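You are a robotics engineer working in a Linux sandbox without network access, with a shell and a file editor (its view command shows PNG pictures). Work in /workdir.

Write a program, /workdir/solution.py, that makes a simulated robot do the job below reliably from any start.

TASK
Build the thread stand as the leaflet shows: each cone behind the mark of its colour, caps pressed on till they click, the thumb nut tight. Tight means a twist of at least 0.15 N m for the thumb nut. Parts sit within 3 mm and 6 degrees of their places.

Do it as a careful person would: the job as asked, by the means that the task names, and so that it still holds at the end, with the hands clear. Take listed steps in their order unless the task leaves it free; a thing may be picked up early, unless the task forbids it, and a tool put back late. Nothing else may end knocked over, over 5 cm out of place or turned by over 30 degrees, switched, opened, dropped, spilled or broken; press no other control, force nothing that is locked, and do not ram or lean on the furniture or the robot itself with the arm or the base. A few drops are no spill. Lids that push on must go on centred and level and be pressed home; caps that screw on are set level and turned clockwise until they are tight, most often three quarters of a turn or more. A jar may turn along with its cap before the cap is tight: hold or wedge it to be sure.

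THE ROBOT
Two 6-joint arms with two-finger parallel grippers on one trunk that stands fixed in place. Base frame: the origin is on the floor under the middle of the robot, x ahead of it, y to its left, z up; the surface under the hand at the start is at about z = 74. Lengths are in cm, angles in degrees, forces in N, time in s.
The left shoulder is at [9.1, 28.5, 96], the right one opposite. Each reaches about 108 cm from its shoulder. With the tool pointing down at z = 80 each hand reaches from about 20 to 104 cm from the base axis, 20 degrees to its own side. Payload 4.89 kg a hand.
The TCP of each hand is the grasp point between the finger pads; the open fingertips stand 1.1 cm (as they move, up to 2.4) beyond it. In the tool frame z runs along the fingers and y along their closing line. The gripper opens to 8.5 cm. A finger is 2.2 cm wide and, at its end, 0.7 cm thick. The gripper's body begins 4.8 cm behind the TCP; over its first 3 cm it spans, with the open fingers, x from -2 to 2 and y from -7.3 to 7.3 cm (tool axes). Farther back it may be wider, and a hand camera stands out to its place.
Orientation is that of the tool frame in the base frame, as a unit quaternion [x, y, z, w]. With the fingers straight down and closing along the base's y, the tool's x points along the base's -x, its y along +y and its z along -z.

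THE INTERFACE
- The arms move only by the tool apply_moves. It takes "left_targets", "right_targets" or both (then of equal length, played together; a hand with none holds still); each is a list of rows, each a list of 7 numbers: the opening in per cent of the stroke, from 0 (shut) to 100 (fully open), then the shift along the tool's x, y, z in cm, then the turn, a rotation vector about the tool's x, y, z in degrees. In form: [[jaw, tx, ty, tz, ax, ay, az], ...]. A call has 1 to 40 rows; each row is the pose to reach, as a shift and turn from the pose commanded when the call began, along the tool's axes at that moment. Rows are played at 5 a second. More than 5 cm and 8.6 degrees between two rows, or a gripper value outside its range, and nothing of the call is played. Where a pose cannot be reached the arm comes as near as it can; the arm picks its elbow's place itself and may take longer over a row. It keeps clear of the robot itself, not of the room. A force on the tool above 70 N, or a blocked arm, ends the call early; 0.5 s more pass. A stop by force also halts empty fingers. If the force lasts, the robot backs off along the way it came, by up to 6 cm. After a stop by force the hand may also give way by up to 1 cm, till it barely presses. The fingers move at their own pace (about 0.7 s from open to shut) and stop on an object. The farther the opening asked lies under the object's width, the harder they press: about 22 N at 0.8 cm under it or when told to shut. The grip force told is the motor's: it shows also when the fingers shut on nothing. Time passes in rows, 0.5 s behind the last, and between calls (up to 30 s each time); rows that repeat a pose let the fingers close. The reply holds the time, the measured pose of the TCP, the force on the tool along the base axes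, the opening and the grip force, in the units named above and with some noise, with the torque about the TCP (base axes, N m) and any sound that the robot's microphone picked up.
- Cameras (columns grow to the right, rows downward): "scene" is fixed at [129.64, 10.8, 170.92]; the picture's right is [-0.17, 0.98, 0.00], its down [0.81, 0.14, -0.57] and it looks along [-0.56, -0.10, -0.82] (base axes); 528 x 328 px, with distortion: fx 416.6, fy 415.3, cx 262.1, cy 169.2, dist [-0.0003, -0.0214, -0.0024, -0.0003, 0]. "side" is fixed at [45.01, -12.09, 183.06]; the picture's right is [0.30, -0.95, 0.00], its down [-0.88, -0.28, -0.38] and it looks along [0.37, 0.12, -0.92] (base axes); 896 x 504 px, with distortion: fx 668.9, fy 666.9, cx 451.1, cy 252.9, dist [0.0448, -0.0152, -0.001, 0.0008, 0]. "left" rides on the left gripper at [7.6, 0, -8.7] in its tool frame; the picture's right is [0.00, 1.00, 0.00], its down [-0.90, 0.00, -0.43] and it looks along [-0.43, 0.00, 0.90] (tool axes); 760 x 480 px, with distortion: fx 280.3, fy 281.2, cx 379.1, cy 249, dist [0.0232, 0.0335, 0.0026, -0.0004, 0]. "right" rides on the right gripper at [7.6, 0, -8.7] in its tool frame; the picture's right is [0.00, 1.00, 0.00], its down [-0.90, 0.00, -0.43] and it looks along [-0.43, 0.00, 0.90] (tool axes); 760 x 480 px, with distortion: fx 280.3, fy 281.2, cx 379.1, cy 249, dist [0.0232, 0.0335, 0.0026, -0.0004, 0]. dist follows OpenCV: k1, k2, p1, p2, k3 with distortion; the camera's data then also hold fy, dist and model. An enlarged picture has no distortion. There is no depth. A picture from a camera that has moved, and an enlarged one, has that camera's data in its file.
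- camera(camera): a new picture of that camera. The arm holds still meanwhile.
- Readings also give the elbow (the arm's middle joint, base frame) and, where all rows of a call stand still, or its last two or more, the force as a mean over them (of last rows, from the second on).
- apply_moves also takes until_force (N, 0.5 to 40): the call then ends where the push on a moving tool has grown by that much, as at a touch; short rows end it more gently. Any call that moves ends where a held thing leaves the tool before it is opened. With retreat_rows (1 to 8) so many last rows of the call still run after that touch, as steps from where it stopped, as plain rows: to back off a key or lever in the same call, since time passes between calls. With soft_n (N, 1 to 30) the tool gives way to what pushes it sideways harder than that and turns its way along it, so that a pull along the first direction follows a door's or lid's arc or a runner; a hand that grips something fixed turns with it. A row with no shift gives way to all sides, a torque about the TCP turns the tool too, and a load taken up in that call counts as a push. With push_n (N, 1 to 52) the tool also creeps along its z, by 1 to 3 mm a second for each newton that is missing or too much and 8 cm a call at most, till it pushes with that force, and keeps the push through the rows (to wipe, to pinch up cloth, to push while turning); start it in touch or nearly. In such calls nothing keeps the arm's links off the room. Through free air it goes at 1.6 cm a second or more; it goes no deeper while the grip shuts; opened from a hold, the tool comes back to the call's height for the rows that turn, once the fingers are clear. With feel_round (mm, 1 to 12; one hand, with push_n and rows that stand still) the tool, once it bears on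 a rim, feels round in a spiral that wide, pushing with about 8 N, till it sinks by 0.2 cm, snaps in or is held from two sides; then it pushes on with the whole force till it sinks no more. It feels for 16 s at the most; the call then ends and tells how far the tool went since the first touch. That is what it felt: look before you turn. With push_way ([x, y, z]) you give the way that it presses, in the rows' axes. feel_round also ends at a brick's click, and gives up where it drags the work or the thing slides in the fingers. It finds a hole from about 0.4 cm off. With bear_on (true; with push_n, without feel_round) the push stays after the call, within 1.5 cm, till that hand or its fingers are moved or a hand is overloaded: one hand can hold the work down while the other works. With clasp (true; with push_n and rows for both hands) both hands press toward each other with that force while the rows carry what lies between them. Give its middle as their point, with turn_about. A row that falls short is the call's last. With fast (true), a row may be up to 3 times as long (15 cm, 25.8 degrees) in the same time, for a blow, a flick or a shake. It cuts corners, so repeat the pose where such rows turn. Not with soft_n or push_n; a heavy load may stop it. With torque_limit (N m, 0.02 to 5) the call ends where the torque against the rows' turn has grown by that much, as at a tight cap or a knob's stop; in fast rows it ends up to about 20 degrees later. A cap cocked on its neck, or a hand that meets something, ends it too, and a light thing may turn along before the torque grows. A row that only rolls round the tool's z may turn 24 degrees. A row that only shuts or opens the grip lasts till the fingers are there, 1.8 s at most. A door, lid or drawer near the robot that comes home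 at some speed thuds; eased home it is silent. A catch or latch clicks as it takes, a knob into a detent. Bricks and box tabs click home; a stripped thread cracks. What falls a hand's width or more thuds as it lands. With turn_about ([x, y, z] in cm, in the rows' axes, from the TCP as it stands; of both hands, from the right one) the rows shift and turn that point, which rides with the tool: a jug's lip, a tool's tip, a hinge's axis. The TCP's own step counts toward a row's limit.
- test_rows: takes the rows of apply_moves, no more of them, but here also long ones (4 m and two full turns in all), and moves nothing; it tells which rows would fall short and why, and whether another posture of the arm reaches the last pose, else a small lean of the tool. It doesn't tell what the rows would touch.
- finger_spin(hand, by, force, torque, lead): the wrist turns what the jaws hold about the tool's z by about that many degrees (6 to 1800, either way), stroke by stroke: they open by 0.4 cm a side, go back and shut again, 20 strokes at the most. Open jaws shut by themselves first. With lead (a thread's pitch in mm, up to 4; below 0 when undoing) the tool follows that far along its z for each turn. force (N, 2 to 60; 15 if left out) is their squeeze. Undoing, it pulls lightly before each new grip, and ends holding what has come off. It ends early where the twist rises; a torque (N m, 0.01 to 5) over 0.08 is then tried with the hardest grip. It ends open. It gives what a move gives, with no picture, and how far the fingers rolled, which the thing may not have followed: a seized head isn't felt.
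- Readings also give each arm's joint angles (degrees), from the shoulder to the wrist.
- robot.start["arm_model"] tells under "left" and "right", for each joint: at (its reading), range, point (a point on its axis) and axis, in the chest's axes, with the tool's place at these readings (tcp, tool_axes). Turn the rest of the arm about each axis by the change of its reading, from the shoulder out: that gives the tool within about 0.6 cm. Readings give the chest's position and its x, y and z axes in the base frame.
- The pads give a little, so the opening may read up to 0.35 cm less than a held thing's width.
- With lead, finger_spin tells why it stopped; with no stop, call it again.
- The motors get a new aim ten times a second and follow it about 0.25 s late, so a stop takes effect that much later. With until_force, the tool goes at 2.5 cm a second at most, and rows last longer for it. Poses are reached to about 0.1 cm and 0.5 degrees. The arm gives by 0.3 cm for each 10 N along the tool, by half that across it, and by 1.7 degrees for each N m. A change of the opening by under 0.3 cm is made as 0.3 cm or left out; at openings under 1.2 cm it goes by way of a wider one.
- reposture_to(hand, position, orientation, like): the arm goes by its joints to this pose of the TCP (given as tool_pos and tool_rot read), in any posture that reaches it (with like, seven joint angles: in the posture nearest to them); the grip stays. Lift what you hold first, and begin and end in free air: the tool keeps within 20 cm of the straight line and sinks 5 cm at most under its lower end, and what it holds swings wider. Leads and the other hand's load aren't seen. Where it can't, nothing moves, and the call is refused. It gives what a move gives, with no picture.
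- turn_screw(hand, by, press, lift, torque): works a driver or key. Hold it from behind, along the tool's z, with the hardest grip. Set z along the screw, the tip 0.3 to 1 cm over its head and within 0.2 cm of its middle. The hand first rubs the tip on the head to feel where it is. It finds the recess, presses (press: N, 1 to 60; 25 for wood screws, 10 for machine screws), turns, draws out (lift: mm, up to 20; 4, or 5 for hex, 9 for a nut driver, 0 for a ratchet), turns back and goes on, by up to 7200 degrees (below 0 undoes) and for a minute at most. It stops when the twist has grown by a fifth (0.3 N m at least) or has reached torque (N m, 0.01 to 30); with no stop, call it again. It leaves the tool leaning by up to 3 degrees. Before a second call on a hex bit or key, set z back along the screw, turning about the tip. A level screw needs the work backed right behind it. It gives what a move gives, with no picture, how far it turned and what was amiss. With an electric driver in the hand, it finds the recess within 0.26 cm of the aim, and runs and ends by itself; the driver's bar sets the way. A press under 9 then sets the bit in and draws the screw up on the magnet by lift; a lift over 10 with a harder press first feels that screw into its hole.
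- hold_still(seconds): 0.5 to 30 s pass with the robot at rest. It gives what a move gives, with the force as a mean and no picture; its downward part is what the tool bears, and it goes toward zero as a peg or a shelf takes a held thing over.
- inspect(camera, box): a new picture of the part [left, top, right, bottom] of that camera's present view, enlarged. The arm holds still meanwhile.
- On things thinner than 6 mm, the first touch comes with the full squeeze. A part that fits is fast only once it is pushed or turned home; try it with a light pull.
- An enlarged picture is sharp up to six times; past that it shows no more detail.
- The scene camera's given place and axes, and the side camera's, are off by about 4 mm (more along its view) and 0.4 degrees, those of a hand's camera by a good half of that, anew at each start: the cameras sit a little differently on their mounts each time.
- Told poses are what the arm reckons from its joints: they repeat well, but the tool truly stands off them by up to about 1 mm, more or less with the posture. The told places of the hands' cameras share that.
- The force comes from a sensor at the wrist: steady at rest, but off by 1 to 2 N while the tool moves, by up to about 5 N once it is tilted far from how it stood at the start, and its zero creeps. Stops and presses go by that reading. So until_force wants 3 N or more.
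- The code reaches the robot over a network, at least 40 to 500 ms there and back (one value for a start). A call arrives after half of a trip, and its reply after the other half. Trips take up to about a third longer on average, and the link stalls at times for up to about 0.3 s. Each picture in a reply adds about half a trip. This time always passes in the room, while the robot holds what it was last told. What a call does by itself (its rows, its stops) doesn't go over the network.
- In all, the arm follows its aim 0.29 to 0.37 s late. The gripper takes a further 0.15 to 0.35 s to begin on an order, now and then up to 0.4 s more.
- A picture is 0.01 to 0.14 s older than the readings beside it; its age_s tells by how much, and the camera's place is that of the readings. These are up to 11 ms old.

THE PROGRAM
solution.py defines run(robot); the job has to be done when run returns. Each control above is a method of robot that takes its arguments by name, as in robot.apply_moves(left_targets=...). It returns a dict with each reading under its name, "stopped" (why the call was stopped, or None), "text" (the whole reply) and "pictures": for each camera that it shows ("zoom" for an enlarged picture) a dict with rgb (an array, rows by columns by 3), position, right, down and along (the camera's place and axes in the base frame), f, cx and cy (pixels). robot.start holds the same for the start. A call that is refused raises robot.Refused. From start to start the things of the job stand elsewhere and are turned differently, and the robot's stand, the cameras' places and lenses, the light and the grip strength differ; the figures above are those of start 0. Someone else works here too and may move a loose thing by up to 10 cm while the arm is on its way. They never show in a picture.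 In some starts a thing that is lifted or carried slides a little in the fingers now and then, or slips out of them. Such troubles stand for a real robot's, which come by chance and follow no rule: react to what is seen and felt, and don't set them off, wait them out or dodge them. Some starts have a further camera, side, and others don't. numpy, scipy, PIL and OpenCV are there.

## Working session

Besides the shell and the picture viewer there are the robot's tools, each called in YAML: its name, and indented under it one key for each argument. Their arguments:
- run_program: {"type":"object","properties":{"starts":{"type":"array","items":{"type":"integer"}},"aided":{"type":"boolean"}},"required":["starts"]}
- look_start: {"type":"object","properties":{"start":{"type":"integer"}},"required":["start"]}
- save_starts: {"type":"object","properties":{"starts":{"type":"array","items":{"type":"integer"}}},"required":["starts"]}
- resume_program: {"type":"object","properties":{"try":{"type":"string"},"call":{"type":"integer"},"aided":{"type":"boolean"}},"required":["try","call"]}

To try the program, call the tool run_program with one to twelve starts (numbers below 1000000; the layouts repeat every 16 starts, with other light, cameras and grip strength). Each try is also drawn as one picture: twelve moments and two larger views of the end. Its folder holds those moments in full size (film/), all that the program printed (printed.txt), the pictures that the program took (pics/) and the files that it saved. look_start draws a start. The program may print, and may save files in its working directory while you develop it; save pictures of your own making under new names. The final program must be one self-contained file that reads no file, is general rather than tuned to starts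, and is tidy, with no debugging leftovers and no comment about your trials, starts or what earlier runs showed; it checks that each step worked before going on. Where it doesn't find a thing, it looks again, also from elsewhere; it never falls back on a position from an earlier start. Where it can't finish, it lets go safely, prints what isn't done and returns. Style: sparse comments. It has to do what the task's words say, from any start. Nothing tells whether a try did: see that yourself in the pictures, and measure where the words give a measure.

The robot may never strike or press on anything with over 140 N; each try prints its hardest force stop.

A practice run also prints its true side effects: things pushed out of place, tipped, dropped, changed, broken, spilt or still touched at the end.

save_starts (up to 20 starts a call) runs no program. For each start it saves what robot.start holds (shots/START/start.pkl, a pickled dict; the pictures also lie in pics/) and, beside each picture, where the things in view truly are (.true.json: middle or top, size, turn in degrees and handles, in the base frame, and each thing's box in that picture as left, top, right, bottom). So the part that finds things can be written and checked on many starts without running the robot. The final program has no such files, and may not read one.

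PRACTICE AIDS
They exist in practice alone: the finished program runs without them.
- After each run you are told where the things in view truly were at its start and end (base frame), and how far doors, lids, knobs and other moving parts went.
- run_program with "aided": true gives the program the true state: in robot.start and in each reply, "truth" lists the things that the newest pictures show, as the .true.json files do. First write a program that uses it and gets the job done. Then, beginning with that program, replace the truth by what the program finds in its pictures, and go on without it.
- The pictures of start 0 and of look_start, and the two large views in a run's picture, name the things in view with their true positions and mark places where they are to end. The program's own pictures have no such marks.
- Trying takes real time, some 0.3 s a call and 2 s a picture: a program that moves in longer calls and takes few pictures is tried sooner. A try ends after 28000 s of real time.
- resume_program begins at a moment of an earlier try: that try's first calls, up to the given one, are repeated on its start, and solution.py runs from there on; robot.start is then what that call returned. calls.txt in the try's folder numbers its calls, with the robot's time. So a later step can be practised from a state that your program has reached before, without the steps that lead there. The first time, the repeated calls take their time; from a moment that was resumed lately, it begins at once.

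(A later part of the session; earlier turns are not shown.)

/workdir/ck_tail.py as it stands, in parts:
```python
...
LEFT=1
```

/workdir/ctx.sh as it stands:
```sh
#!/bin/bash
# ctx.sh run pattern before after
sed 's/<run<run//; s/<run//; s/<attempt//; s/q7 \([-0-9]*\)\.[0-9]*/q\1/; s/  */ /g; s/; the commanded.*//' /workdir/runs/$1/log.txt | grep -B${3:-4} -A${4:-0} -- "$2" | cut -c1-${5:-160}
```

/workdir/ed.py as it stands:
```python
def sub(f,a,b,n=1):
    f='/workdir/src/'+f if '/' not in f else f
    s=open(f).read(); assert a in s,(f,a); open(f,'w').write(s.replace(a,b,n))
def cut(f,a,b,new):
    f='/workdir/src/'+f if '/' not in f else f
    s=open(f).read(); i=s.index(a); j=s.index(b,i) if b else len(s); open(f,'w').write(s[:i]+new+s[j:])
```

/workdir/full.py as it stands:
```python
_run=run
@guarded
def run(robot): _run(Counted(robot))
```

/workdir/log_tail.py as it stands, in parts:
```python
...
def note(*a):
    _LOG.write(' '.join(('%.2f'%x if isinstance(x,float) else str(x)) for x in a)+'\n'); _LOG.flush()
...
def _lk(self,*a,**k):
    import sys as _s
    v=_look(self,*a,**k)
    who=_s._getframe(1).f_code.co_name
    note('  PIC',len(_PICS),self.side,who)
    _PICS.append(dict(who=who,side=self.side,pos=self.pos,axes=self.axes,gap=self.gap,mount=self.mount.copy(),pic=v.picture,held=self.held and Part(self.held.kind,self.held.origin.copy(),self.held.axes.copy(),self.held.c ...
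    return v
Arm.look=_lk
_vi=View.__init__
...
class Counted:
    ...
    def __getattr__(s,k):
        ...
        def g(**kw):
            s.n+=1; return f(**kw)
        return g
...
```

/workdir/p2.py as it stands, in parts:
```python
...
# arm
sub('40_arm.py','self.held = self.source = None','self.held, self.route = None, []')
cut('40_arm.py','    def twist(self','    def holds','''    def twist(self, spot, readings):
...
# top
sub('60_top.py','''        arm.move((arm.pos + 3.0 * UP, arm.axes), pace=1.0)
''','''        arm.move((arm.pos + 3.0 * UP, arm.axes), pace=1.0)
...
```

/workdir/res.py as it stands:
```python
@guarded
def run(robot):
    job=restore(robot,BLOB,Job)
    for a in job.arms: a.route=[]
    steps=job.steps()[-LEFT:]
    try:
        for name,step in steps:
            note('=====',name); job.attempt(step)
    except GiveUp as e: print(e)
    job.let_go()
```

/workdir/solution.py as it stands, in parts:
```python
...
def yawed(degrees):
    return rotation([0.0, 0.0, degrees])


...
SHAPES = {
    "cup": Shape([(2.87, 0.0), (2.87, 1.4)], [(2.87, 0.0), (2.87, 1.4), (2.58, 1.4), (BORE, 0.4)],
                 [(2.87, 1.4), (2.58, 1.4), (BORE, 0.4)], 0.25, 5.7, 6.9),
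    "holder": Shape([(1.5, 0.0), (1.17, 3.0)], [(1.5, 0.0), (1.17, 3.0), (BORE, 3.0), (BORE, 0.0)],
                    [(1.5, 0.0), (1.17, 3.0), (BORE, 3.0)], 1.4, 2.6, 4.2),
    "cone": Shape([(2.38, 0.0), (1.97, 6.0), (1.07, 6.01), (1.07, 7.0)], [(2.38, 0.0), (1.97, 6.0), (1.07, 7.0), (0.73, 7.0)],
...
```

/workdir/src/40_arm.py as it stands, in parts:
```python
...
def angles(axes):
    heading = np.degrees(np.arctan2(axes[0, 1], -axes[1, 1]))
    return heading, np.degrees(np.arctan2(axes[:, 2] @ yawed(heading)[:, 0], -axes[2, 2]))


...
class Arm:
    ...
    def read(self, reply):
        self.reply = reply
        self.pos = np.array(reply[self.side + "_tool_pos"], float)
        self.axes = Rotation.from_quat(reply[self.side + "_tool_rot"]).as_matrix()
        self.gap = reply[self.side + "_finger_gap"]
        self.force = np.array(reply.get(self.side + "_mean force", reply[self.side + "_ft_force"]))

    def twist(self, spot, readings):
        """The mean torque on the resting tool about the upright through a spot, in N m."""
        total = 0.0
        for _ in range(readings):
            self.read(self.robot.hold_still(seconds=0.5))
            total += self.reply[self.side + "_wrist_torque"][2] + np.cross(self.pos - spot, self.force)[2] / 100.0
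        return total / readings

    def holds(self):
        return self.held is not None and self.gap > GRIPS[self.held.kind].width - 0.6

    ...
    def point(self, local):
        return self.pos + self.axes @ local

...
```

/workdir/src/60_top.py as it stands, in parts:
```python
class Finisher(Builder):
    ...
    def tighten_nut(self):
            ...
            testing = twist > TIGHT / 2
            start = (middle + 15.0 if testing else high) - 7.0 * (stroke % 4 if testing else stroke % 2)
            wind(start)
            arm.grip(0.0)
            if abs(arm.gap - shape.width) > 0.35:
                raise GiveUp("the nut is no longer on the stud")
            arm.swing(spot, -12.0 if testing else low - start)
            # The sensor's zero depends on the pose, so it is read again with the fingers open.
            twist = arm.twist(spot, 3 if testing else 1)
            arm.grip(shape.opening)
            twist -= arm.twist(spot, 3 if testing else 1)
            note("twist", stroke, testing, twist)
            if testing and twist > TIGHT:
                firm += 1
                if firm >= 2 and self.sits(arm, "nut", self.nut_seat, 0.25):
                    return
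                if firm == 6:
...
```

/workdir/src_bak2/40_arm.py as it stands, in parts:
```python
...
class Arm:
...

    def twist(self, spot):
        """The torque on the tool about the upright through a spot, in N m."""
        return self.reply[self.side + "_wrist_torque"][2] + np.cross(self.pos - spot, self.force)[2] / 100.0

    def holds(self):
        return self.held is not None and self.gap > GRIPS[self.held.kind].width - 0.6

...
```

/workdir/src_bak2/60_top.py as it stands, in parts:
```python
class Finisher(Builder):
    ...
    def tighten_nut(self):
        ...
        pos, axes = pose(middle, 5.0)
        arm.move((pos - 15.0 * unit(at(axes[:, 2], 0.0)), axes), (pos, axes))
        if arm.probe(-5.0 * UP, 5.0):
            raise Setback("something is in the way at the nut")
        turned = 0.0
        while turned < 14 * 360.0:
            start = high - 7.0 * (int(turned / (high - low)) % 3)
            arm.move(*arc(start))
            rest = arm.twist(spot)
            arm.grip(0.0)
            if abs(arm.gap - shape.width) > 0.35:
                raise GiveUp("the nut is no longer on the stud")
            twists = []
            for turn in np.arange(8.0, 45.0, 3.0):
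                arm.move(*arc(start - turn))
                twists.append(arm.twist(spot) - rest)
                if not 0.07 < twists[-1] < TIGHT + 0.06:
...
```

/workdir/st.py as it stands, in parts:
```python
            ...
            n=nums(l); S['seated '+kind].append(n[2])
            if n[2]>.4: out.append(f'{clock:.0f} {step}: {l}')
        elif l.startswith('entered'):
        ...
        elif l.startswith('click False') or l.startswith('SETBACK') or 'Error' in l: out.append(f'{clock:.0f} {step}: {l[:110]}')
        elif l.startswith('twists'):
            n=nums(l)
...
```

```bash
cd /workdir && cat > p3.py <<'E'
from ed import *
cut('40_arm.py','    def twist(self','    def holds','''    def twist(self, spot):
        """The torque on the resting tool about the upright through a spot, in N m."""
        self.read(self.robot.hold_still(seconds=0.5))
        return self.reply[self.side + "_wrist_torque"][2] + np.cross(self.pos - spot, self.force)[2] / 100.0

''')
sub('60_top.py','arm.twist(spot, 3 if testing else 1)','arm.twist(spot)',2)
sub('/workdir/log_tail.py','s.n+=1; return f(**kw)','s.n+=1; s.last=f(**kw); return s.last')
sub('/workdir/log_tail.py','''    return v
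Arm.look''','''    T=self.robot.last.get('truth'); _PICS[-1]['truth']=T; _PICS[-1]['call']=self.robot.n
    if T and self.held:
        T=T['things'] if isinstance(T,dict) else T
        h=self.held; ax=self.axes@h.axes
        c=self.point(h.origin)+ax@({'mast':[0,0,9.85],'guide':[-2.35,0,.7]}.get(h.kind) or [0,0,SHAPES[h.kind].height/2])
        t=min(T,key=lambda t:np.linalg.norm(np.array(t['centre'])-c))
        note('TRUE',h.kind,t['name'].split()[-1],(np.array(t['centre'])-c)@yawed(angles(self.axes)[0]),t['tilt'],'believed tilt',float(np.degrees(np.arccos(min(1,ax[2,2])))))
    return v
Arm.look''')
E
python3 p3.py; ./build.sh log_tail.py full.py; grep -c . solution.py
```

```text
1140
```

run_program:
  starts: [180,182,183,185,186,187,189,190,191,193]
  aided: true

```text
start 180: the program ran to its end; ended at 1116 s after 555 calls; force stops 0; side effects: none; picture: runs/018_start180/film.png
truly, at the start (base frame, cm): thread stand base middle [89.1, -0.7, 79.1], turned -94.0 degrees; cone cup middle [69.9, 26.7, 75.1], turned -97.0 degrees; cone holder middle [70.8, 34.6, 75.9], turned -97.0 degrees; yellow overlocker cone middle [88.4, -27.5, 77.9], turned -94.0 degrees; cone cup middle [80.3, 33.5, 75.1], turned -97.0 degrees; cone holder middle [79.4, 25.6, 75.9], turned -97.0 degrees; red overlocker cone middle [89.0, 24.5, 77.9], turned -97.0 degrees; cone cup middle [69.3, -26.1, 75.1], turned -94.0 degrees; cone holder middle [78.9, -26.8, 75.9], turned -94.0 degrees; green overlocker cone middle [87.3, -43.3, 77.9], turned -94.0 degrees; cone cup middle [78.3, -34.7, 75.1], turned -94.0 degrees; cone holder middle [68.7, -34.0, 75.9], turned -94.0 degrees; blue overlocker cone middle [90.8, 40.2, 77.9], turned -97.0 degrees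; square mast middle [67.0, -0.7, 75.0], turned 42.0 degrees; thread guide middle [72.7, -0.5, 75.1], turned 94.0 degrees; cone cap middle [81.2, 41.3, 75.4], turned -97.0 degrees
truly, at the end (base frame, cm): thread stand base middle [89.1, -0.7, 79.1], turned -95.0 degrees; cone cup middle [88.3, 11.1, 76.2], turned -107.0 degrees; cone holder middle [88.3, 11.1, 77.4], turned -111.0 degrees; yellow overlocker cone middle [88.3, 11.1, 79.4], turned -74.0 degrees; cone cup middle [87.7, 3.4, 76.2], turned -139.0 degrees; cone holder middle [87.7, 3.4, 77.4], turned -109.0 degrees; red overlocker cone middle [87.7, 3.5, 79.4], turned -108.0 degrees; cone cup middle [87.1, -4.4, 76.2], turned -81.0 degrees; cone holder middle [87.1, -4.4, 77.4], turned -80.0 degrees; green overlocker cone middle [87.1, -4.4, 79.4], turned -75.0 degrees; cone cup middle [86.5, -12.2, 76.2], turned -82.0 degrees; cone holder middle [86.5, -12.2, 77.4], turned -78.0 degrees; blue overlocker cone middle [86.5, -12.2, 79.4], turned -132.0 degrees; square mast middle [93.2, -1.0, 85.3], turned -4.0 degrees; thread guide middle [89.8, -0.7, 93.1], turned -96.0 degrees; cone cap middle [88.3, 11.1, 83.9], turned -115.0 degrees
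The thread stand is built.

start 182: the program ran to its end; ended at 1297 s after 653 calls; force stops 0; side effects: none; picture: runs/018_start182/film.png
truly, at the start (base frame, cm): thread stand base middle [87.6, -6.4, 79.1], turned -91.0 degrees; cone cup middle [69.2, 20.6, 75.1], turned -94.0 degrees; cone holder middle [69.8, 28.5, 75.9], turned -94.0 degrees; yellow overlocker cone middle [88.9, -29.7, 77.9], turned -94.0 degrees; cone cup middle [79.4, 27.8, 75.1], turned -94.0 degrees; cone holder middle [78.8, 19.9, 75.9], turned -94.0 degrees; red overlocker cone middle [88.4, 19.1, 77.9], turned -94.0 degrees; cone cup middle [69.8, -28.5, 75.1], turned -94.0 degrees; cone holder middle [79.3, -29.1, 75.9], turned -94.0 degrees; green overlocker cone middle [87.9, -45.5, 77.9], turned -94.0 degrees; cone cup middle [78.8, -37.0, 75.1], turned -94.0 degrees; cone holder middle [69.3, -36.4, 75.9], turned -94.0 degrees; blue overlocker cone middle [89.6, 34.9, 77.9], turned -94.0 degrees; square mast middle [65.9, -4.3, 75.0], turned 34.0 degrees; thread guide middle [71.5, -5.0, 75.1], turned 85.0 degrees; cone cap middle [80.0, 35.6, 75.4], turned -94.0 degrees
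truly, at the end (base frame, cm): thread stand base middle [87.6, -6.4, 79.1], turned -91.0 degrees; cone cup middle [85.9, -2.6, 76.2], turned -95.0 degrees; cone holder middle [86.0, 5.3, 77.4], turned -107.0 degrees; yellow overlocker cone middle [86.1, 5.3, 79.4], turned -70.0 degrees; cone cup middle [86.1, 5.3, 76.2], turned -103.0 degrees; cone holder middle [85.9, -2.5, 77.4], turned -107.0 degrees; red overlocker cone middle [86.0, -2.6, 79.4], turned -107.0 degrees; cone cup middle [85.9, -10.3, 76.2], turned -82.0 degrees; cone holder middle [85.8, -10.3, 77.4], turned -76.0 degrees; green overlocker cone middle [85.8, -10.3, 79.4], turned -66.0 degrees; cone cup middle [85.7, -18.1, 76.2], turned -81.0 degrees; cone holder middle [85.8, -18.1, 77.4], turned -81.0 degrees; blue overlocker cone middle [85.8, -18.2, 79.4], turned -130.0 degrees; square mast middle [91.7, -6.5, 85.3], turned -1.0 degrees; thread guide middle [88.3, -6.5, 93.1], turned -92.0 degrees; cone cap middle [86.0, 5.3, 83.9], turned -112.0 degrees
Stopped: the nut does not get tight. Not done: tightening the thumb nut.

start 183: the program ran to its end; ended at 1049 s after 539 calls; force stops 0; side effects: none; picture: runs/018_start183/film.png
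truly, at the start (base frame, cm): thread stand base middle [90.0, -11.5, 79.1], turned -90.0 degrees; cone cup middle [68.5, 13.2, 75.1], turned -87.0 degrees; cone holder middle [68.1, 21.1, 75.9], turned -87.0 degrees; yellow overlocker cone middle [87.6, -35.2, 77.9], turned -87.0 degrees; cone cup middle [77.7, 21.6, 75.1], turned -87.0 degrees; cone holder middle [78.1, 13.7, 75.9], turned -87.0 degrees; red overlocker cone middle [87.7, 14.2, 77.9], turned -87.0 degrees; cone cup middle [68.5, -36.2, 75.1], turned -87.0 degrees; cone holder middle [78.0, -35.7, 75.9], turned -87.0 degrees; green overlocker cone middle [88.5, -51.0, 77.9], turned -87.0 degrees; cone cup middle [78.5, -43.6, 75.1], turned -87.0 degrees; cone holder middle [68.9, -44.1, 75.9], turned -87.0 degrees; blue overlocker cone middle [86.9, 29.9, 77.9], turned -87.0 degrees; square mast middle [65.9, -11.8, 75.0], turned 44.0 degrees; thread guide middle [71.5, -11.4, 75.1], turned 95.0 degrees; cone cap middle [77.3, 29.5, 75.4], turned -87.0 degrees
truly, at the end (base frame, cm): thread stand base middle [90.0, -11.5, 79.1], turned -89.0 degrees; cone cup middle [88.3, -7.6, 76.2], turned -79.0 degrees; cone holder middle [88.2, 0.2, 77.4], turned -99.0 degrees; yellow overlocker cone middle [88.3, 0.2, 79.4], turned -63.0 degrees; cone cup middle [88.2, 0.3, 76.2], turned -99.0 degrees; cone holder middle [88.3, -7.6, 77.4], turned -100.0 degrees; red overlocker cone middle [88.2, -7.5, 79.4], turned -91.0 degrees; cone cup middle [88.4, -15.4, 76.2], turned -72.0 degrees; cone holder middle [88.4, -15.4, 77.4], turned -74.0 degrees; green overlocker cone middle [88.4, -15.5, 79.4], turned -55.0 degrees; cone cup middle [88.5, -23.2, 76.2], turned -43.0 degrees; cone holder middle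 [88.5, -23.2, 77.4], turned -74.0 degrees; blue overlocker cone middle [88.5, -23.2, 79.4], turned -131.0 degrees; square mast middle [94.2, -11.5, 85.3], turned 1.0 degrees; thread guide middle [90.8, -11.5, 93.1], turned -90.0 degrees; cone cap middle [88.2, 0.2, 83.9], turned -110.0 degrees
The thread stand is built.

start 185: the program ran to its end; ended at 1139 s after 533 calls; force stops 0; side effects: none; picture: runs/018_start185/film.png
truly, at the start (base frame, cm): thread stand base middle [89.0, -6.0, 79.1], turned -90.0 degrees; cone cup middle [68.8, 16.2, 75.1], turned -89.0 degrees; cone holder middle [68.7, 24.1, 75.9], turned -89.0 degrees; yellow overlocker cone middle [88.7, -30.6, 77.9], turned -89.0 degrees; cone cup middle [78.3, 24.2, 75.1], turned -89.0 degrees; cone holder middle [78.4, 16.3, 75.9], turned -89.0 degrees; red overlocker cone middle [88.0, 16.5, 77.9], turned -89.0 degrees; cone cup middle [69.5, -31.0, 75.1], turned -89.0 degrees; cone holder middle [79.1, -30.8, 75.9], turned -89.0 degrees; green overlocker cone middle [89.0, -46.3, 77.9], turned -89.0 degrees; cone cup middle [79.2, -38.7, 75.1], turned -89.0 degrees; cone holder middle [69.6, -38.9, 75.9], turned -89.0 degrees; blue overlocker cone middle [87.8, 32.3, 77.9], turned -89.0 degrees; square mast middle [66.0, -7.9, 75.0], turned 43.0 degrees; thread guide middle [71.7, -7.6, 75.1], turned 95.0 degrees; cone cap middle [78.2, 32.1, 75.4], turned -89.0 degrees
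truly, at the end (base frame, cm): thread stand base middle [89.0, -6.0, 79.1], turned -90.0 degrees; cone cup middle [87.4, 5.7, 76.2], turned -94.0 degrees; cone holder middle [87.4, 5.7, 77.4], turned -98.0 degrees; yellow overlocker cone middle [87.3, 5.6, 79.4], turned -66.0 degrees; cone cup middle [87.3, -9.9, 76.2], turned -114.0 degrees; cone holder middle [87.4, -2.2, 77.4], turned -99.0 degrees; red overlocker cone middle [87.4, -2.2, 79.4], turned -101.0 degrees; cone cup middle [87.3, -2.1, 76.2], turned -65.0 degrees; cone holder middle [87.3, -9.9, 77.4], turned -73.0 degrees; green overlocker cone middle [87.3, -9.9, 79.4], turned -61.0 degrees; cone cup middle [87.3, -17.8, 76.2], turned -77.0 degrees; cone holder middle [87.3, -17.7, 77.4], turned -74.0 degrees; blue overlocker cone middle [87.3, -17.7, 79.4], turned -121.0 degrees; square mast middle [93.2, -6.0, 85.3], turned 1.0 degrees; thread guide middle [89.9, -6.0, 93.2], turned -90.0 degrees; cone cap middle [87.3, 5.7, 83.9], turned -106.0 degrees
The thread stand is built.

start 186: the program ran to its end; ended at 1307 s after 598 calls; force stops 0; side effects: none; picture: runs/018_start186/film.png
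truly, at the start (base frame, cm): thread stand base middle [88.5, -1.4, 79.1], turned -87.0 degrees; cone cup middle [71.6, 22.3, 75.1], turned -84.0 degrees; cone holder middle [70.8, 30.2, 75.9], turned -84.0 degrees; yellow overlocker cone middle [89.2, -28.2, 77.9], turned -90.0 degrees; cone cup middle [80.3, 31.1, 75.1], turned -84.0 degrees; cone holder middle [81.1, 23.3, 75.9], turned -84.0 degrees; red overlocker cone middle [90.7, 24.2, 77.9], turned -84.0 degrees; cone cup middle [70.0, -28.1, 75.1], turned -90.0 degrees; cone holder middle [79.6, -28.1, 75.9], turned -90.0 degrees; green overlocker cone middle [89.1, -44.0, 77.9], turned -90.0 degrees; cone cup middle [79.6, -36.0, 75.1], turned -90.0 degrees; cone holder middle [70.0, -36.0, 75.9], turned -90.0 degrees; blue overlocker cone middle [89.1, 40.0, 77.9], turned -84.0 degrees; square mast middle [66.6, -3.8, 75.0], turned 37.0 degrees; thread guide middle [72.2, -4.1, 75.1], turned 88.0 degrees; cone cap middle [79.5, 39.0, 75.4], turned -84.0 degrees
truly, at the end (base frame, cm): thread stand base middle [88.5, -1.4, 79.1], turned -87.0 degrees; cone cup middle [86.6, 2.5, 76.2], turned -84.0 degrees; cone holder middle [86.2, 10.3, 77.4], turned -101.0 degrees; yellow overlocker cone middle [86.2, 10.3, 79.4], turned -67.0 degrees; cone cup middle [86.2, 10.2, 76.2], turned -97.0 degrees; cone holder middle [86.6, 2.4, 77.4], turned -101.0 degrees; red overlocker cone middle [86.7, 2.4, 79.4], turned -96.0 degrees; cone cup middle [87.0, -5.4, 76.2], turned -78.0 degrees; cone holder middle [87.0, -5.4, 77.4], turned -77.0 degrees; green overlocker cone middle [87.0, -5.3, 79.4], turned -66.0 degrees; cone cup middle [87.4, -13.2, 76.2], turned -74.0 degrees; cone holder middle [87.4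, -13.2, 77.4], turned -75.0 degrees; blue overlocker cone middle [87.4, -13.2, 79.4], turned -120.0 degrees; square mast middle [92.6, -1.2, 85.3], turned 3.0 degrees; thread guide middle [89.2, -1.3, 93.1], turned -88.0 degrees; cone cap middle [86.2, 10.2, 83.9], turned -108.0 degrees
The thread stand is built.

start 187: the program ran to its end; ended at 515 s after 210 calls; force stops 0; side effects: none; picture: runs/018_start187/film.png
truly, at the start (base frame, cm): thread stand base middle [88.8, -6.6, 79.1], turned -90.0 degrees; cone cup middle [69.2, 19.3, 75.1], turned -89.0 degrees; cone holder middle [69.1, 27.2, 75.9], turned -89.0 degrees; yellow overlocker cone middle [87.4, -31.2, 77.9], turned -83.0 degrees; cone cup middle [78.7, 27.3, 75.1], turned -89.0 degrees; cone holder middle [78.8, 19.4, 75.9], turned -89.0 degrees; red overlocker cone middle [88.4, 19.6, 77.9], turned -89.0 degrees; cone cup middle [68.3, -33.5, 75.1], turned -83.0 degrees; cone holder middle [77.8, -32.3, 75.9], turned -83.0 degrees; green overlocker cone middle [89.2, -46.9, 77.9], turned -83.0 degrees; cone cup middle [78.8, -40.2, 75.1], turned -83.0 degrees; cone holder middle [69.2, -41.3, 75.9], turned -83.0 degrees; blue overlocker cone middle [88.2, 35.4, 77.9], turned -89.0 degrees; square mast middle [66.6, -3.6, 75.0], turned 40.0 degrees; thread guide middle [72.3, -3.6, 75.1], turned 92.0 degrees; cone cap middle [78.6, 35.2, 75.4], turned -89.0 degrees
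truly, at the end (base frame, cm): thread stand base middle [88.8, -6.6, 79.1], turned -90.0 degrees; cone cup middle [87.1, -2.7, 76.2], turned -86.0 degrees; cone holder middle [69.1, 27.2, 75.9], turned -89.0 degrees; yellow overlocker cone middle [87.4, -31.2, 77.9], turned -83.0 degrees; cone cup middle [87.1, 5.2, 76.2], turned -102.0 degrees; cone holder middle [78.8, 19.4, 75.9], turned -89.0 degrees; red overlocker cone middle [88.4, 19.6, 77.9], turned -89.0 degrees; cone cup middle [87.1, -18.3, 76.2], turned -72.0 degrees; cone holder middle [77.8, -32.3, 75.9], turned -83.0 degrees; green overlocker cone middle [89.2, -46.9, 77.9], turned -83.0 degrees; cone cup middle [75.9, -37.5, 75.1], turned -84.0 degrees; cone holder middle [69.2, -41.3, 75.9], turned -83.0 degrees; blue overlocker cone middle [88.2, 35.4, 77.9], turned -89.0 degrees; square mast middle [66.6, -3.6, 75.0], turned 40.0 degrees; thread guide middle [72.3, -3.6, 75.1], turned 92.0 degrees; cone cap middle [78.6, 35.2, 75.4], turned -89.0 degrees
Trying again: the right arm did not get to its place.
Trying again: the right arm did not get to its place.
Trying again: the right arm did not get to its place.
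Trying again: the right arm did not get to its place.
Trying again: the right arm did not get to its place.
Stopped: five attempts failed. Not done: the cup on pin 3, the holder on pin 1, the holder on pin 4, the holder on pin 2, the holder on pin 3, the cone on pin 1, the cone on pin 4, the cone on pin 2, the cone on pin 3, the cap on pin 1, the cap on pin 4, the cap on pin 2, the cap on pin 3, the mast, the thread guide, the thumb nut, tightening the thumb nut.

start 189: the program ran to its end; ended at 1083 s after 540 calls; force stops 0; side effects: none; picture: runs/018_start189/film.png
truly, at the start (base frame, cm): thread stand base middle [87.5, 4.0, 79.1], turned -90.0 degrees; cone cup middle [68.8, 29.0, 75.1], turned -91.0 degrees; cone holder middle [69.0, 36.9, 75.9], turned -91.0 degrees; yellow overlocker cone middle [89.3, -23.1, 77.9], turned -94.0 degrees; cone cup middle [78.6, 36.6, 75.1], turned -91.0 degrees; cone holder middle [78.4, 28.7, 75.9], turned -91.0 degrees; red overlocker cone middle [88.0, 28.5, 77.9], turned -91.0 degrees; cone cup middle [70.2, -21.7, 75.1], turned -94.0 degrees; cone holder middle [79.7, -22.4, 75.9], turned -94.0 degrees; green overlocker cone middle [88.2, -38.8, 77.9], turned -94.0 degrees; cone cup middle [79.2, -30.2, 75.1], turned -94.0 degrees; cone holder middle [69.6, -29.5, 75.9], turned -94.0 degrees; blue overlocker cone middle [88.3, 44.3, 77.9], turned -91.0 degrees; square mast middle [67.0, 1.8, 75.0], turned 38.0 degrees; thread guide middle [72.6, 1.5, 75.1], turned 89.0 degrees; cone cap middle [78.7, 44.5, 75.4], turned -91.0 degrees
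truly, at the end (base frame, cm): thread stand base middle [87.5, 4.0, 79.1], turned -90.0 degrees; cone cup middle [85.8, 7.9, 76.2], turned -97.0 degrees; cone holder middle [85.8, 15.7, 77.4], turned -107.0 degrees; yellow overlocker cone middle [85.8, 15.8, 79.4], turned -70.0 degrees; cone cup middle [85.8, 15.7, 76.2], turned -103.0 degrees; cone holder middle [85.8, 7.9, 77.4], turned -108.0 degrees; red overlocker cone middle [85.8, 7.8, 79.4], turned -107.0 degrees; cone cup middle [85.8, 0.1, 76.2], turned -86.0 degrees; cone holder middle [85.8, 0.1, 77.4], turned -82.0 degrees; green overlocker cone middle [85.8, 0.1, 79.4], turned -75.0 degrees; cone cup middle [85.9, -7.7, 76.2], turned -78.0 degrees; cone holder middle [85.8, -7.7, 77.4], turned -76.0 degrees; blue overlocker cone middle [85.8, -7.8, 79.4], turned -119.0 degrees; square mast middle [91.6, 4.0, 85.3], turned 0.0 degrees; thread guide middle [88.3, 4.1, 93.1], turned -91.0 degrees; cone cap middle [85.8, 15.7, 83.9], turned -113.0 degrees
The thread stand is built.

start 190: the program ran to its end; ended at 1107 s after 544 calls; force stops 0; side effects: none; picture: runs/018_start190/film.png
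truly, at the start (base frame, cm): thread stand base middle [89.0, -6.0, 79.1], turned -90.0 degrees; cone cup middle [69.9, 20.9, 75.1], turned -95.0 degrees; cone holder middle [70.6, 28.8, 75.9], turned -95.0 degrees; yellow overlocker cone middle [87.9, -30.3, 77.9], turned -86.0 degrees; cone cup middle [80.1, 28.0, 75.1], turned -95.0 degrees; cone holder middle [79.4, 20.1, 75.9], turned -95.0 degrees; red overlocker cone middle [89.0, 19.3, 77.9], turned -95.0 degrees; cone cup middle [68.7, -31.7, 75.1], turned -86.0 degrees; cone holder middle [78.3, -31.0, 75.9], turned -86.0 degrees; green overlocker cone middle [89.1, -46.0, 77.9], turned -86.0 degrees; cone cup middle [78.9, -38.9, 75.1], turned -86.0 degrees; cone holder middle [69.3, -39.6, 75.9], turned -86.0 degrees; blue overlocker cone middle [90.4, 35.0, 77.9], turned -95.0 degrees; square mast middle [66.6, -5.5, 75.0], turned 44.0 degrees; thread guide middle [72.3, -5.2, 75.1], turned 95.0 degrees; cone cap middle [80.8, 35.9, 75.4], turned -95.0 degrees
truly, at the end (base frame, cm): thread stand base middle [89.0, -6.0, 79.1], turned -90.0 degrees; cone cup middle [87.4, -2.1, 76.2], turned -96.0 degrees; cone holder middle [87.4, 5.7, 77.4], turned -107.0 degrees; yellow overlocker cone middle [87.4, 5.7, 79.4], turned -62.0 degrees; cone cup middle [87.4, 5.6, 76.2], turned -103.0 degrees; cone holder middle [87.4, -2.1, 77.4], turned -110.0 degrees; red overlocker cone middle [87.4, -2.1, 79.4], turned -107.0 degrees; cone cup middle [87.3, -9.9, 76.2], turned -70.0 degrees; cone holder middle [87.4, -9.9, 77.4], turned -74.0 degrees; green overlocker cone middle [87.4, -9.9, 79.4], turned -58.0 degrees; cone cup middle [87.3, -17.8, 76.2], turned -42.0 degrees; cone holder middle [87.3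, -17.7, 77.4], turned -70.0 degrees; blue overlocker cone middle [87.3, -17.7, 79.4], turned -130.0 degrees; square mast middle [93.2, -6.0, 85.3], turned 0.0 degrees; thread guide middle [89.8, -6.0, 93.1], turned -91.0 degrees; cone cap middle [87.3, 5.7, 83.9], turned -114.0 degrees
The thread stand is built.

start 191: the program ran to its end; ended at 472 s after 250 calls; force stops 0; side effects: none; picture: runs/018_start191/film.png
truly, at the start (base frame, cm): thread stand base middle [87.8, -1.1, 79.1], turned -91.0 degrees; cone cup middle [69.9, 25.2, 75.1], turned -89.0 degrees; cone holder middle [69.8, 33.1, 75.9], turned -89.0 degrees; yellow overlocker cone middle [89.7, -23.8, 77.9], turned -86.0 degrees; cone cup middle [79.4, 33.2, 75.1], turned -89.0 degrees; cone holder middle [79.5, 25.3, 75.9], turned -89.0 degrees; red overlocker cone middle [89.1, 25.5, 77.9], turned -89.0 degrees; cone cup middle [70.6, -25.0, 75.1], turned -86.0 degrees; cone holder middle [80.2, -24.4, 75.9], turned -86.0 degrees; green overlocker cone middle [90.8, -39.5, 77.9], turned -86.0 degrees; cone cup middle [80.7, -32.3, 75.1], turned -86.0 degrees; cone holder middle [71.1, -32.9, 75.9], turned -86.0 degrees; blue overlocker cone middle [88.9, 41.3, 77.9], turned -89.0 degrees; square mast middle [65.8, 1.2, 75.0], turned 41.0 degrees; thread guide middle [71.4, 1.3, 75.1], turned 93.0 degrees; cone cap middle [79.3, 41.1, 75.4], turned -89.0 degrees
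truly, at the end (base frame, cm): thread stand base middle [87.9, -1.1, 79.1], turned -91.0 degrees; cone cup middle [86.3, 2.8, 76.2], turned -93.0 degrees; cone holder middle [86.4, 10.6, 77.4], turned -102.0 degrees; yellow overlocker cone middle [86.0, -12.8, 79.4], turned -47.0 degrees; cone cup middle [86.4, 10.6, 76.2], turned -98.0 degrees; cone holder middle [86.3, 2.8, 77.4], turned -107.0 degrees; red overlocker cone middle [89.1, 25.5, 77.9], turned -89.0 degrees; cone cup middle [86.2, -5.0, 76.2], turned -75.0 degrees; cone holder middle [86.1, -4.9, 77.4], turned -75.0 degrees; green overlocker cone middle [90.8, -39.5, 77.9], turned -86.0 degrees; cone cup middle [86.0, -12.8, 76.2], turned -78.0 degrees; cone holder middle [86.0, -12.7, 77.4], turned -73.0 degrees; blue overlocker cone middle [88.9, 41.3, 77.9], turned -89.0 degrees; square mast middle [65.8, 1.2, 75.0], turned 41.0 degrees; thread guide middle [71.4, 1.3, 75.1], turned 93.0 degrees; cone cap middle [79.3, 41.1, 75.4], turned -89.0 degrees
Trying again: the right arm was stopped: stopped in row 7 (right hand): the held thing left the tool; the commanded pose is now the measured one.
Trying again: no cone could be picked up.
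Trying again: no cone could be picked up.
Trying again: no cone could be picked up.
Trying again: no cone could be picked up.
Stopped: five attempts failed. Not done: the cone on pin 1, the cone on pin 4, the cone on pin 2, the cone on pin 3, the cap on pin 1, the cap on pin 4, the cap on pin 2, the cap on pin 3, the mast, the thread guide, the thumb nut, tightening the thumb nut.

start 193: the program ran to its end; ended at 1139 s after 520 calls; force stops 0; side effects: none; picture: runs/018_start193/film.png
truly, at the start (base frame, cm): thread stand base middle [87.8, -5.4, 79.1], turned -91.0 degrees; cone cup middle [71.4, 16.6, 75.1], turned -90.0 degrees; cone holder middle [71.4, 24.5, 75.9], turned -90.0 degrees; yellow overlocker cone middle [88.9, -29.2, 77.9], turned -92.0 degrees; cone cup middle [81.0, 24.5, 75.1], turned -90.0 degrees; cone holder middle [81.0, 16.6, 75.9], turned -90.0 degrees; red overlocker cone middle [90.6, 16.6, 77.9], turned -90.0 degrees; cone cup middle [69.7, -28.6, 75.1], turned -92.0 degrees; cone holder middle [79.3, -28.9, 75.9], turned -92.0 degrees; green overlocker cone middle [88.4, -45.0, 77.9], turned -92.0 degrees; cone cup middle [79.1, -36.8, 75.1], turned -92.0 degrees; cone holder middle [69.5, -36.5, 75.9], turned -92.0 degrees; blue overlocker cone middle [90.6, 32.4, 77.9], turned -90.0 degrees; square mast middle [67.9, -5.9, 75.0], turned 38.0 degrees; thread guide middle [73.5, -6.0, 75.1], turned 90.0 degrees; cone cap middle [81.0, 32.4, 75.4], turned -90.0 degrees
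truly, at the end (base frame, cm): thread stand base middle [87.9, -5.4, 79.1], turned -91.0 degrees; cone cup middle [86.2, -1.6, 76.2], turned -85.0 degrees; cone holder middle [86.3, 6.3, 77.4], turned -102.0 degrees; yellow overlocker cone middle [86.3, 6.3, 79.4], turned -68.0 degrees; cone cup middle [86.3, 6.3, 76.2], turned -102.0 degrees; cone holder middle [86.2, -1.5, 77.4], turned -98.0 degrees; red overlocker cone middle [86.2, -1.5, 79.4], turned -102.0 degrees; cone cup middle [86.2, -9.3, 76.2], turned -79.0 degrees; cone holder middle [86.1, -9.3, 77.4], turned -76.0 degrees; green overlocker cone middle [86.1, -9.3, 79.4], turned -69.0 degrees; cone cup middle [86.1, -17.1, 76.2], turned -80.0 degrees; cone holder middle [86.0, -17.1, 77.4], turned -80.0 degrees; blue overlocker cone middle [86.0, -17.0, 79.4], turned -118.0 degrees; square mast middle [92.0, -5.5, 85.3], turned -1.0 degrees; thread guide middle [88.6, -5.3, 93.1], turned -92.0 degrees; cone cap middle [86.3, 6.3, 83.9], turned -106.0 degrees
The thread stand is built.
```

```bash
cd /workdir; sed -i "s/elif l.startswith('twists'):/elif l.startswith('TRUE'):\n            n=nums(l)\n            if max(map(abs,n[:3]))>.25 or n[3]>1: out.append(f'{clock:.0f} {l}')\n        elif l.startswith('twists'):/" st.py; sed -i "s/if n\[2\]>.4: out.append(f'{clock:.0f} {step}: {l}')/if n[2]>.65: out.append(f'{clock:.0f} {step}: {l}')/" st.py; python3 st.py 018 a | grep -v "TRUE nut\|TRUE cap cone" | cut -c1-150
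```

```text
018_start180
    666 the mast: entered 1 [ 0.06  0.02 -0.84]
    710 TRUE guide guide [-0.91 -0.01  0.  ] 1 believed tilt 0.67
018_start182
    194 TRUE holder holder [0.07 0.11 0.04] 3 believed tilt 0.45
    483 the cap on pin 1: slide 0.06 0.30 sw 3.0 f 0.69
    788 TRUE guide guide [-0.92 -0.01 -0.05] 0 believed tilt 0.33
018_start183
    426 the cone on pin 2: entered 1 [-0.01  0.01 -0.79]
    719 TRUE guide guide [-0.98  0.   -0.1 ] 0 believed tilt 0.43
018_start185
    228 the holder on pin 1: sits holder [0.   0.04 0.7 ] 0.23
    330 TRUE holder holder [ 0.04 -0.11 -0.32] 0 believed tilt 0.14
    330 the holder on pin 3: slide -0.02 -0.37 sw -0.7 f 0.76
    366 the cone on pin 1: slide -0.06 -0.29 sw -0.2 f 0.72
    750 TRUE guide guide [-0.87 -0.1  -0.04] 0 believed tilt 0.25
018_start186
    702 the mast: entered 1 [ 0.03 -0.01 -0.94]
    749 TRUE guide guide [-0.85 -0.02  0.04] 0 believed tilt 0.21
018_start187
    195 the cup on pin 3: SETBACK the right arm did not get to its place
    270 the cup on pin 3: SETBACK the right arm did not get to its place
    344 the cup on pin 3: SETBACK the right arm did not get to its place
    417 the cup on pin 3: SETBACK the right arm did not get to its place
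    491 the cup on pin 3: SETBACK the right arm did not get to its place
018_start189
    129 TRUE cup cup [-0.01  0.05 -0.06] 4 believed tilt 0.52
    129 the cup on pin 2: slide 0.05 -0.12 sw 5.4 f 0.77
    678 the mast: entered 1 [ 0.02  0.04 -1.03]
    726 TRUE guide guide [-0.97  0.04 -0.04] 0 believed tilt 0.14
018_start190
    59 the cup on pin 1: entered 1 [ 0.02  0.   -0.8 ]
    147 the cup on pin 2: entered 1 [ 0.03  0.01 -0.81]
    340 the holder on pin 3: entered 1 [-0.07  0.02 -0.83]
    751 TRUE guide guide [-0.88  0.02 -0.01] 0 believed tilt 0.43
018_start191
    150 TRUE cup cup [-0.09 -0.04  0.03] 4 believed tilt 0.13
    150 the cup on pin 3: slide 0.13 0.03 sw 5.9 f 0.83
    224 TRUE holder holder [ 0.02  0.01 -0.43] 1 believed tilt 0.55
    224 the holder on pin 4: slide 0.03 -0.54 sw -0.1 f 0.74
    231 the holder on pin 4: seated holder [ 0.   -0.04  5.8 ]
    326 the cone on pin 1: SETBACK the right arm was stopped: stopped in row 7 (right hand): the held thing left the tool; the commanded 
    362 the cone on pin 1: SETBACK no cone could be picked up
    397 the cone on pin 1: SETBACK no cone could be picked up
    434 the cone on pin 1: SETBACK no cone could be picked up
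    469 the cone on pin 1: SETBACK no cone could be picked up
018_start193
    404 TRUE cone cone [-0.02  0.    0.26] 0 believed tilt 0.30
    708 the mast: entered 1 [-0.03 -0.04 -0.98]
    755 TRUE guide guide [-0.9   0.03  0.02] 0 believed tilt 0.28
held cap         n 32 min 0.51 p10 0.54 med 0.61 max 0.72
held cone        n 33 min 0.61 p10 0.64 med 0.70 max 0.80
held cup         n 41 min 0.77 p10 0.80 med 0.84 max 0.91
held guide       n  8 min 0.71 p10 0.76 med 0.80 max 0.91
held holder      n 37 min 0.55 p10 0.59 med 0.67 max 0.85
held mast        n 24 min 0.52 p10 0.57 med 0.81 max 0.95
held nut         n  8 min 0.36 p10 0.44 med 0.71 max 0.83
locate guide     n  8 min 0.69 p10 0.72 med 0.77 max 0.86
locate mast      n  9 min 0.50 p10 0.66 med 0.80 max 0.83
seated cap       n 32 min 0.08 p10 0.13 med 0.16 max 0.44
seated cone      n 32 min -0.17 p10 -0.14 med -0.10 max -0.02
seated cup       n 39 min -0.13 p10 -0.08 med -0.03 max 0.09
seated guide     n  8 min -0.02 p10 -0.01 med 0.04 max 0.08
seated holder    n 37 min -0.15 p10 -0.10 med -0.05 max 5.80
seated mast      n  8 min -0.07 p10 -0.07 med -0.04 max 0.07
sits f cap       n 32 min 0.57 p10 0.58 med 0.64 max 0.72
sits f cone      n 32 min 0.55 p10 0.70 med 0.80 max 0.99
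sits f cup       n 39 min 0.70 p10 0.76 med 0.80 max 0.86
sits f holder    n 36 min 0.23 p10 0.52 med 0.60 max 0.71
sits f nut       n  7 min 0.53 p10 0.54 med 0.59 max 0.70
sits z cap       n 32 min -0.03 p10 -0.02 med 0.08 max 0.14
sits z cone      n 32 min -0.21 p10 -0.19 med -0.11 max 0.36
sits z cup       n 39 min -0.18 p10 -0.15 med -0.10 max -0.04
sits z holder    n 36 min -0.15 p10 -0.15 med -0.06 max 0.70
sits z nut       n  7 min -0.01 p10 -0.00 med 0.01 max 0.10
socket           n 12 min 0.69 p10 0.72 med 0.76 max 0.82
take guide       n  8 min 0.59 p10 0.60 med 0.69 max 0.81
take mast        n  8 min 0.76 p10 0.79 med 0.84 max 0.90
top cap          n 32 min 0.62 p10 0.70 med 0.83 max 0.95
top cone         n 33 min 0.33 p10 0.63 med 0.75 max 0.93
top cup          n 41 min 0.35 p10 0.62 med 0.82 max 0.95
top guide        n  8 min 0.62 p10 0.64 med 0.68 max 0.73
top holder       n 37 min 0.20 p10 0.80 med 0.90 max 0.97
top nut          n  8 min 0.39 p10 0.41 med 0.46 max 0.56
```

```bash
cd /workdir && for r in runs/018_*; do echo $r $(grep "^twist" $r/log.txt | awk '{printf "%s%s ", ($3=="True"?"*":""),$4}') $(grep "^sits nut" $r/log.txt); done; ./ctx.sh 018_start187 "SETBACK" 9 0 150 | head -34; ./ctx.sh 018_start191 "SETBACK the right" 7 3 150
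```

```text
runs/018_start180 0.08 0.03 -0.01 -0.00 0.02 0.01 0.09 -0.03 0.09 0.04 0.02 0.04 0.02 0.03 0.00 0.01 0.00 0.03 0.04 -0.00 0.05 0.05 0.31 *0.30 *0.22 sits nut [-0.09 -0.26 0.1 ] 0.55
runs/018_start182 -0.02 0.12 *0.05 0.07 0.10 -0.01 -0.04 0.04 0.04 0.04 0.01 0.03 -0.01 0.04 0.01 0.01 0.01 0.09 0.17 *0.07 0.07 0.35 *0.11 *0.03 0.32 *0.31 *0.12 *-0.01 0.03 0.23 *0.18 *0.03 -0.01 0.03
runs/018_start183 0.05 0.04 -0.02 0.09 0.04 0.02 -0.01 0.01 0.06 -0.01 0.02 0.04 0.04 0.02 0.02 0.05 -0.00 0.15 *0.24 *0.33 sits nut [ 0.03 -0.06 -0.01] 0.62
runs/018_start185 0.06 0.04 0.02 -0.00 0.06 0.03 0.03 0.01 0.00 -0.01 0.01 0.03 0.07 0.05 0.01 0.03 -0.00 -0.00 0.21 *0.27 *0.18 *0.14 *0.27 sits nut [ 0.08 -0.06 0. ] 0.70
runs/018_start186 -0.01 -0.01 -0.01 -0.01 0.07 0.02 -0.00 0.02 -0.01 0.01 0.02 -0.00 -0.03 0.01 0.06 0.04 0.03 0.04 0.05 0.05 -0.02 0.01 -0.07 -0.01 -0.00 0.02 0.03 0.01 -0.06 0.02 0.13 *0.24 *0.21 sits nut [0.01 0.1 0. ] 0.59
runs/018_start187
runs/018_start189 0.03 0.02 0.04 0.02 0.01 0.05 0.08 0.03 -0.00 0.00 0.01 0.02 0.02 -0.03 0.00 0.08 0.02 0.03 0.30 *0.32 *0.16 *0.22 sits nut [0.14 0.09 0.01] 0.53
runs/018_start190 0.05 0.03 0.07 0.05 0.00 0.07 0.03 0.01 0.05 0.01 0.08 0.01 0.02 0.01 0.03 0.01 0.03 0.03 0.32 *0.21 *0.29 sits nut [ 0.13 -0.06 0.01] 0.59
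runs/018_start191
runs/018_start193 0.02 0.03 0.06 0.01 0.06 0.07 0.05 0.03 0.01 0.03 0.00 0.01 0.05 0.06 0.04 0.04 0.02 0.07 0.31 *0.35 *0.28 sits nut [ 0.02 -0.08 0.01] 0.60
 PIC 21 right pick
 . 181.20 r move<settle<pick [ 75.39 -37.74 78.99] [44.2 40.1] g 6.91 F [ 0.3 -0.5 0.6] T 0.09 q122
 . 183.20 r probe<pick<fetch [ 75.41 -37.74 76.77] [44.2 40.1] g 6.91 F [ 0.5 -0.4 0.6] T 0.08 q122
 . 185.10 r grip<take<pick [ 75.41 -37.74 76.79] [44.2 40.1] g 5.73 F [ 0.5 -0.4 0.8] T 0.09 q122
 . 187.50 r move<rise<pick [ 75.35 -37.71 89.03] [44.2 40.1] g 5.73 F [ 0.7 -0.4 -0.7] T 0.08 q122
 . 191.80 r move<carry<sight [ 78.11 -26.64 88.91] [171.4 40. ] g 5.73 F [-0.3 -0.4 -1.1] T -0.10 q6 right hand out of reach, approached as far as the
 . 192.80 r move<carry<sight [ 78.1 -26.63 88.9 ] [172.7 39.6] g 5.73 F [-0.3 -0.5 -0.6] T -0.11 q6 right hand out of reach, approached as far as the 
 . 193.80 r move<carry<sight [ 77.96 -26.48 88.93] [174.7 39.2] g 5.73 F [-0.2 -0.4 -0.4] T -0.10 q4 right hand out of reach, approached as far as the
 . 195.40 r move<carry<sight [ 78.06 -28.6 88.94] [-161.7 39.5] g 5.73 F [-1. -0.3 -0.5] T -0.01 q-11
SETBACK the right arm did not get to its place
--
 . 255.10 r move<settle<pick [ 75.39 -37.79 78.95] [44.1 40. ] g 6.88 F [ 0.5 -0.4 0.6] T 0.11 q122
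 . 256.40 r move<settle<pick [ 75.45 -37.72 78.96] [44.1 40. ] g 6.88 F [ 0.8 -0.3 0.6] T 0.11 q122
 . 258.50 r probe<pick<fetch [ 75.52 -37.84 76.83] [44.1 40. ] g 6.88 F [ 0.5 -0.3 1.1] T 0.08 q122
 . 260.30 r grip<take<pick [ 75.52 -37.85 76.84] [44. 40.] g 5.73 F [ 0.7 -0.4 1.2] T 0.10 q122
 . 262.80 r move<rise<pick [ 75.46 -37.8 89.04] [44.1 40. ] g 5.73 F [ 0.6 -0.6 -0.2] T 0.09 q122
 . 267.10 r move<carry<sight [ 78.24 -26.81 89.13] [170.7 39.5] g 5.73 F [-0.1 -0.8 -0.4] T -0.14 q6 right hand out of reach, approached as far as the
 . 268.20 r move<carry<sight [ 78.15 -26.71 89.01] [171.7 39.5] g 5.73 F [ 0. -0.5 -0.6] T -0.08 q6 right hand out of reach, approached as far as the 
 . 269.20 r move<carry<sight [ 78.09 -26.6 89. ] [173.9 39.3] g 5.73 F [-0.5 -0.7 -0.3] T -0.11 q4 right hand out of reach, approached as far as the a
 . 270.50 r move<carry<sight [ 77.98 -27.37 89.01] [-178.5 38.9] g 5.73 F [-0.6 -0.1 -0.4] T -0.03 q-0 right hand out of reach, approached as far as t
SETBACK the right arm did not get to its place
--
 PIC 31 right pick
 . 329.40 r move<settle<pick [ 75.55 -37.73 78.97] [44.4 39.8] g 6.88 F [ 0.6 -0.7 0.9] T 0.11 q122
 . 331.50 r probe<pick<fetch [ 75.49 -37.82 76.84] [44.4 39.8] g 6.88 F [ 0.7 -0.4 0.6] T 0.11 q122
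 . 333.30 r grip<take<pick [ 75.48 -37.82 76.85] [44.3 39.7] g 5.73 F [ 0.6 -0.4 1. ] T 0.12 q122
 . 335.70 r move<rise<pick [ 75.46 -37.87 89.08] [44.3 39.8] g 5.73 F [ 0.2 -0.4 -0.2] T 0.05 q122
 . 340.00 r move<carry<sight [ 78.19 -26.7 88.98] [171.8 39.5] g 5.73 F [-0.3 -0.5 -0.5] T -0.10 q6 right hand out of reach, approached as far as the 
 . 341.00 r move<carry<sight [ 78.17 -26.63 89.01] [173.2 39.4] g 5.73 F [-0.1 -0.6 -0.2] T -0.09 q5 right hand out of reach, approached as far as the
 . 342.10 r move<carry<sight [ 78.1 -26.55 88.93] [175.2 39.2] g 5.73 F [-0.2 -0.6 -0.2] T -0.08 q3 right hand out of reach, approached as far as the 
 . 343.70 r move<carry<sight [ 78.19 -28.68 88.92] [-161.5 39.3] g 5.73 F [-1. 0.1 0. ] T 0.00 q-11
SETBACK the right arm did not get to its place
--
 PIC 36 right pick
 . 316.40 r probe<pick<fetch [ 89.13 -23.66 85.23] [-12.1 39.6] g 5.80 F [ 1.3 -0.6 2.9] T 0.06 q-165
 PIC 38 right pick
 . 317.70 r move<settle<pick [ 89.12 -23.64 84.64] [-12.1 39.6] g 5.80 F [ 0.9 -0.9 2.6] T 0.07 q-165
 . 320.40 r probe<pick<fetch [ 89.13 -23.61 80.32] [-12.1 39.8] g 5.80 F [ 0.9 -0.6 3.1] T 0.05 q-165
 . 322.10 r grip<take<pick [ 89.12 -23.61 80.32] [-12.1 39.6] g 4.18 F [ 0.7 -0.7 3.1] T 0.09 q-165
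 . 324.50 r move<rise<pick [ 89.14 -23.62 92.6 ] [-12.1 39.6] g 4.18 F [ 0.6 -0.5 1.6] T 0.04 q-165
 . 326.40 r move<carry<sight [84.88 -6.8 92.6 ] [ 0.1 39.7] g 3.20 F [ 1. -0.7 2.9] T 0.07 q-165 stopped in row 7 (right hand): the held thing left th
SETBACK the right arm was stopped: stopped in row 7 (right hand): the held thing left the tool
 . 330.10 r move<park<let_go [ 54.02 -47.97 103.97] [-34.8 15. ] g 3.20 F [-0.1 0.1 1.3] T -0.01 q-167
 . 333.60 r move<overlook<locate_stand [79. -6.16 98.87] [ 0.7 15.1] g 8.53 F [ 1. -0.2 1.4] T 0.01 q-163
 PIC 39 right overlook
```

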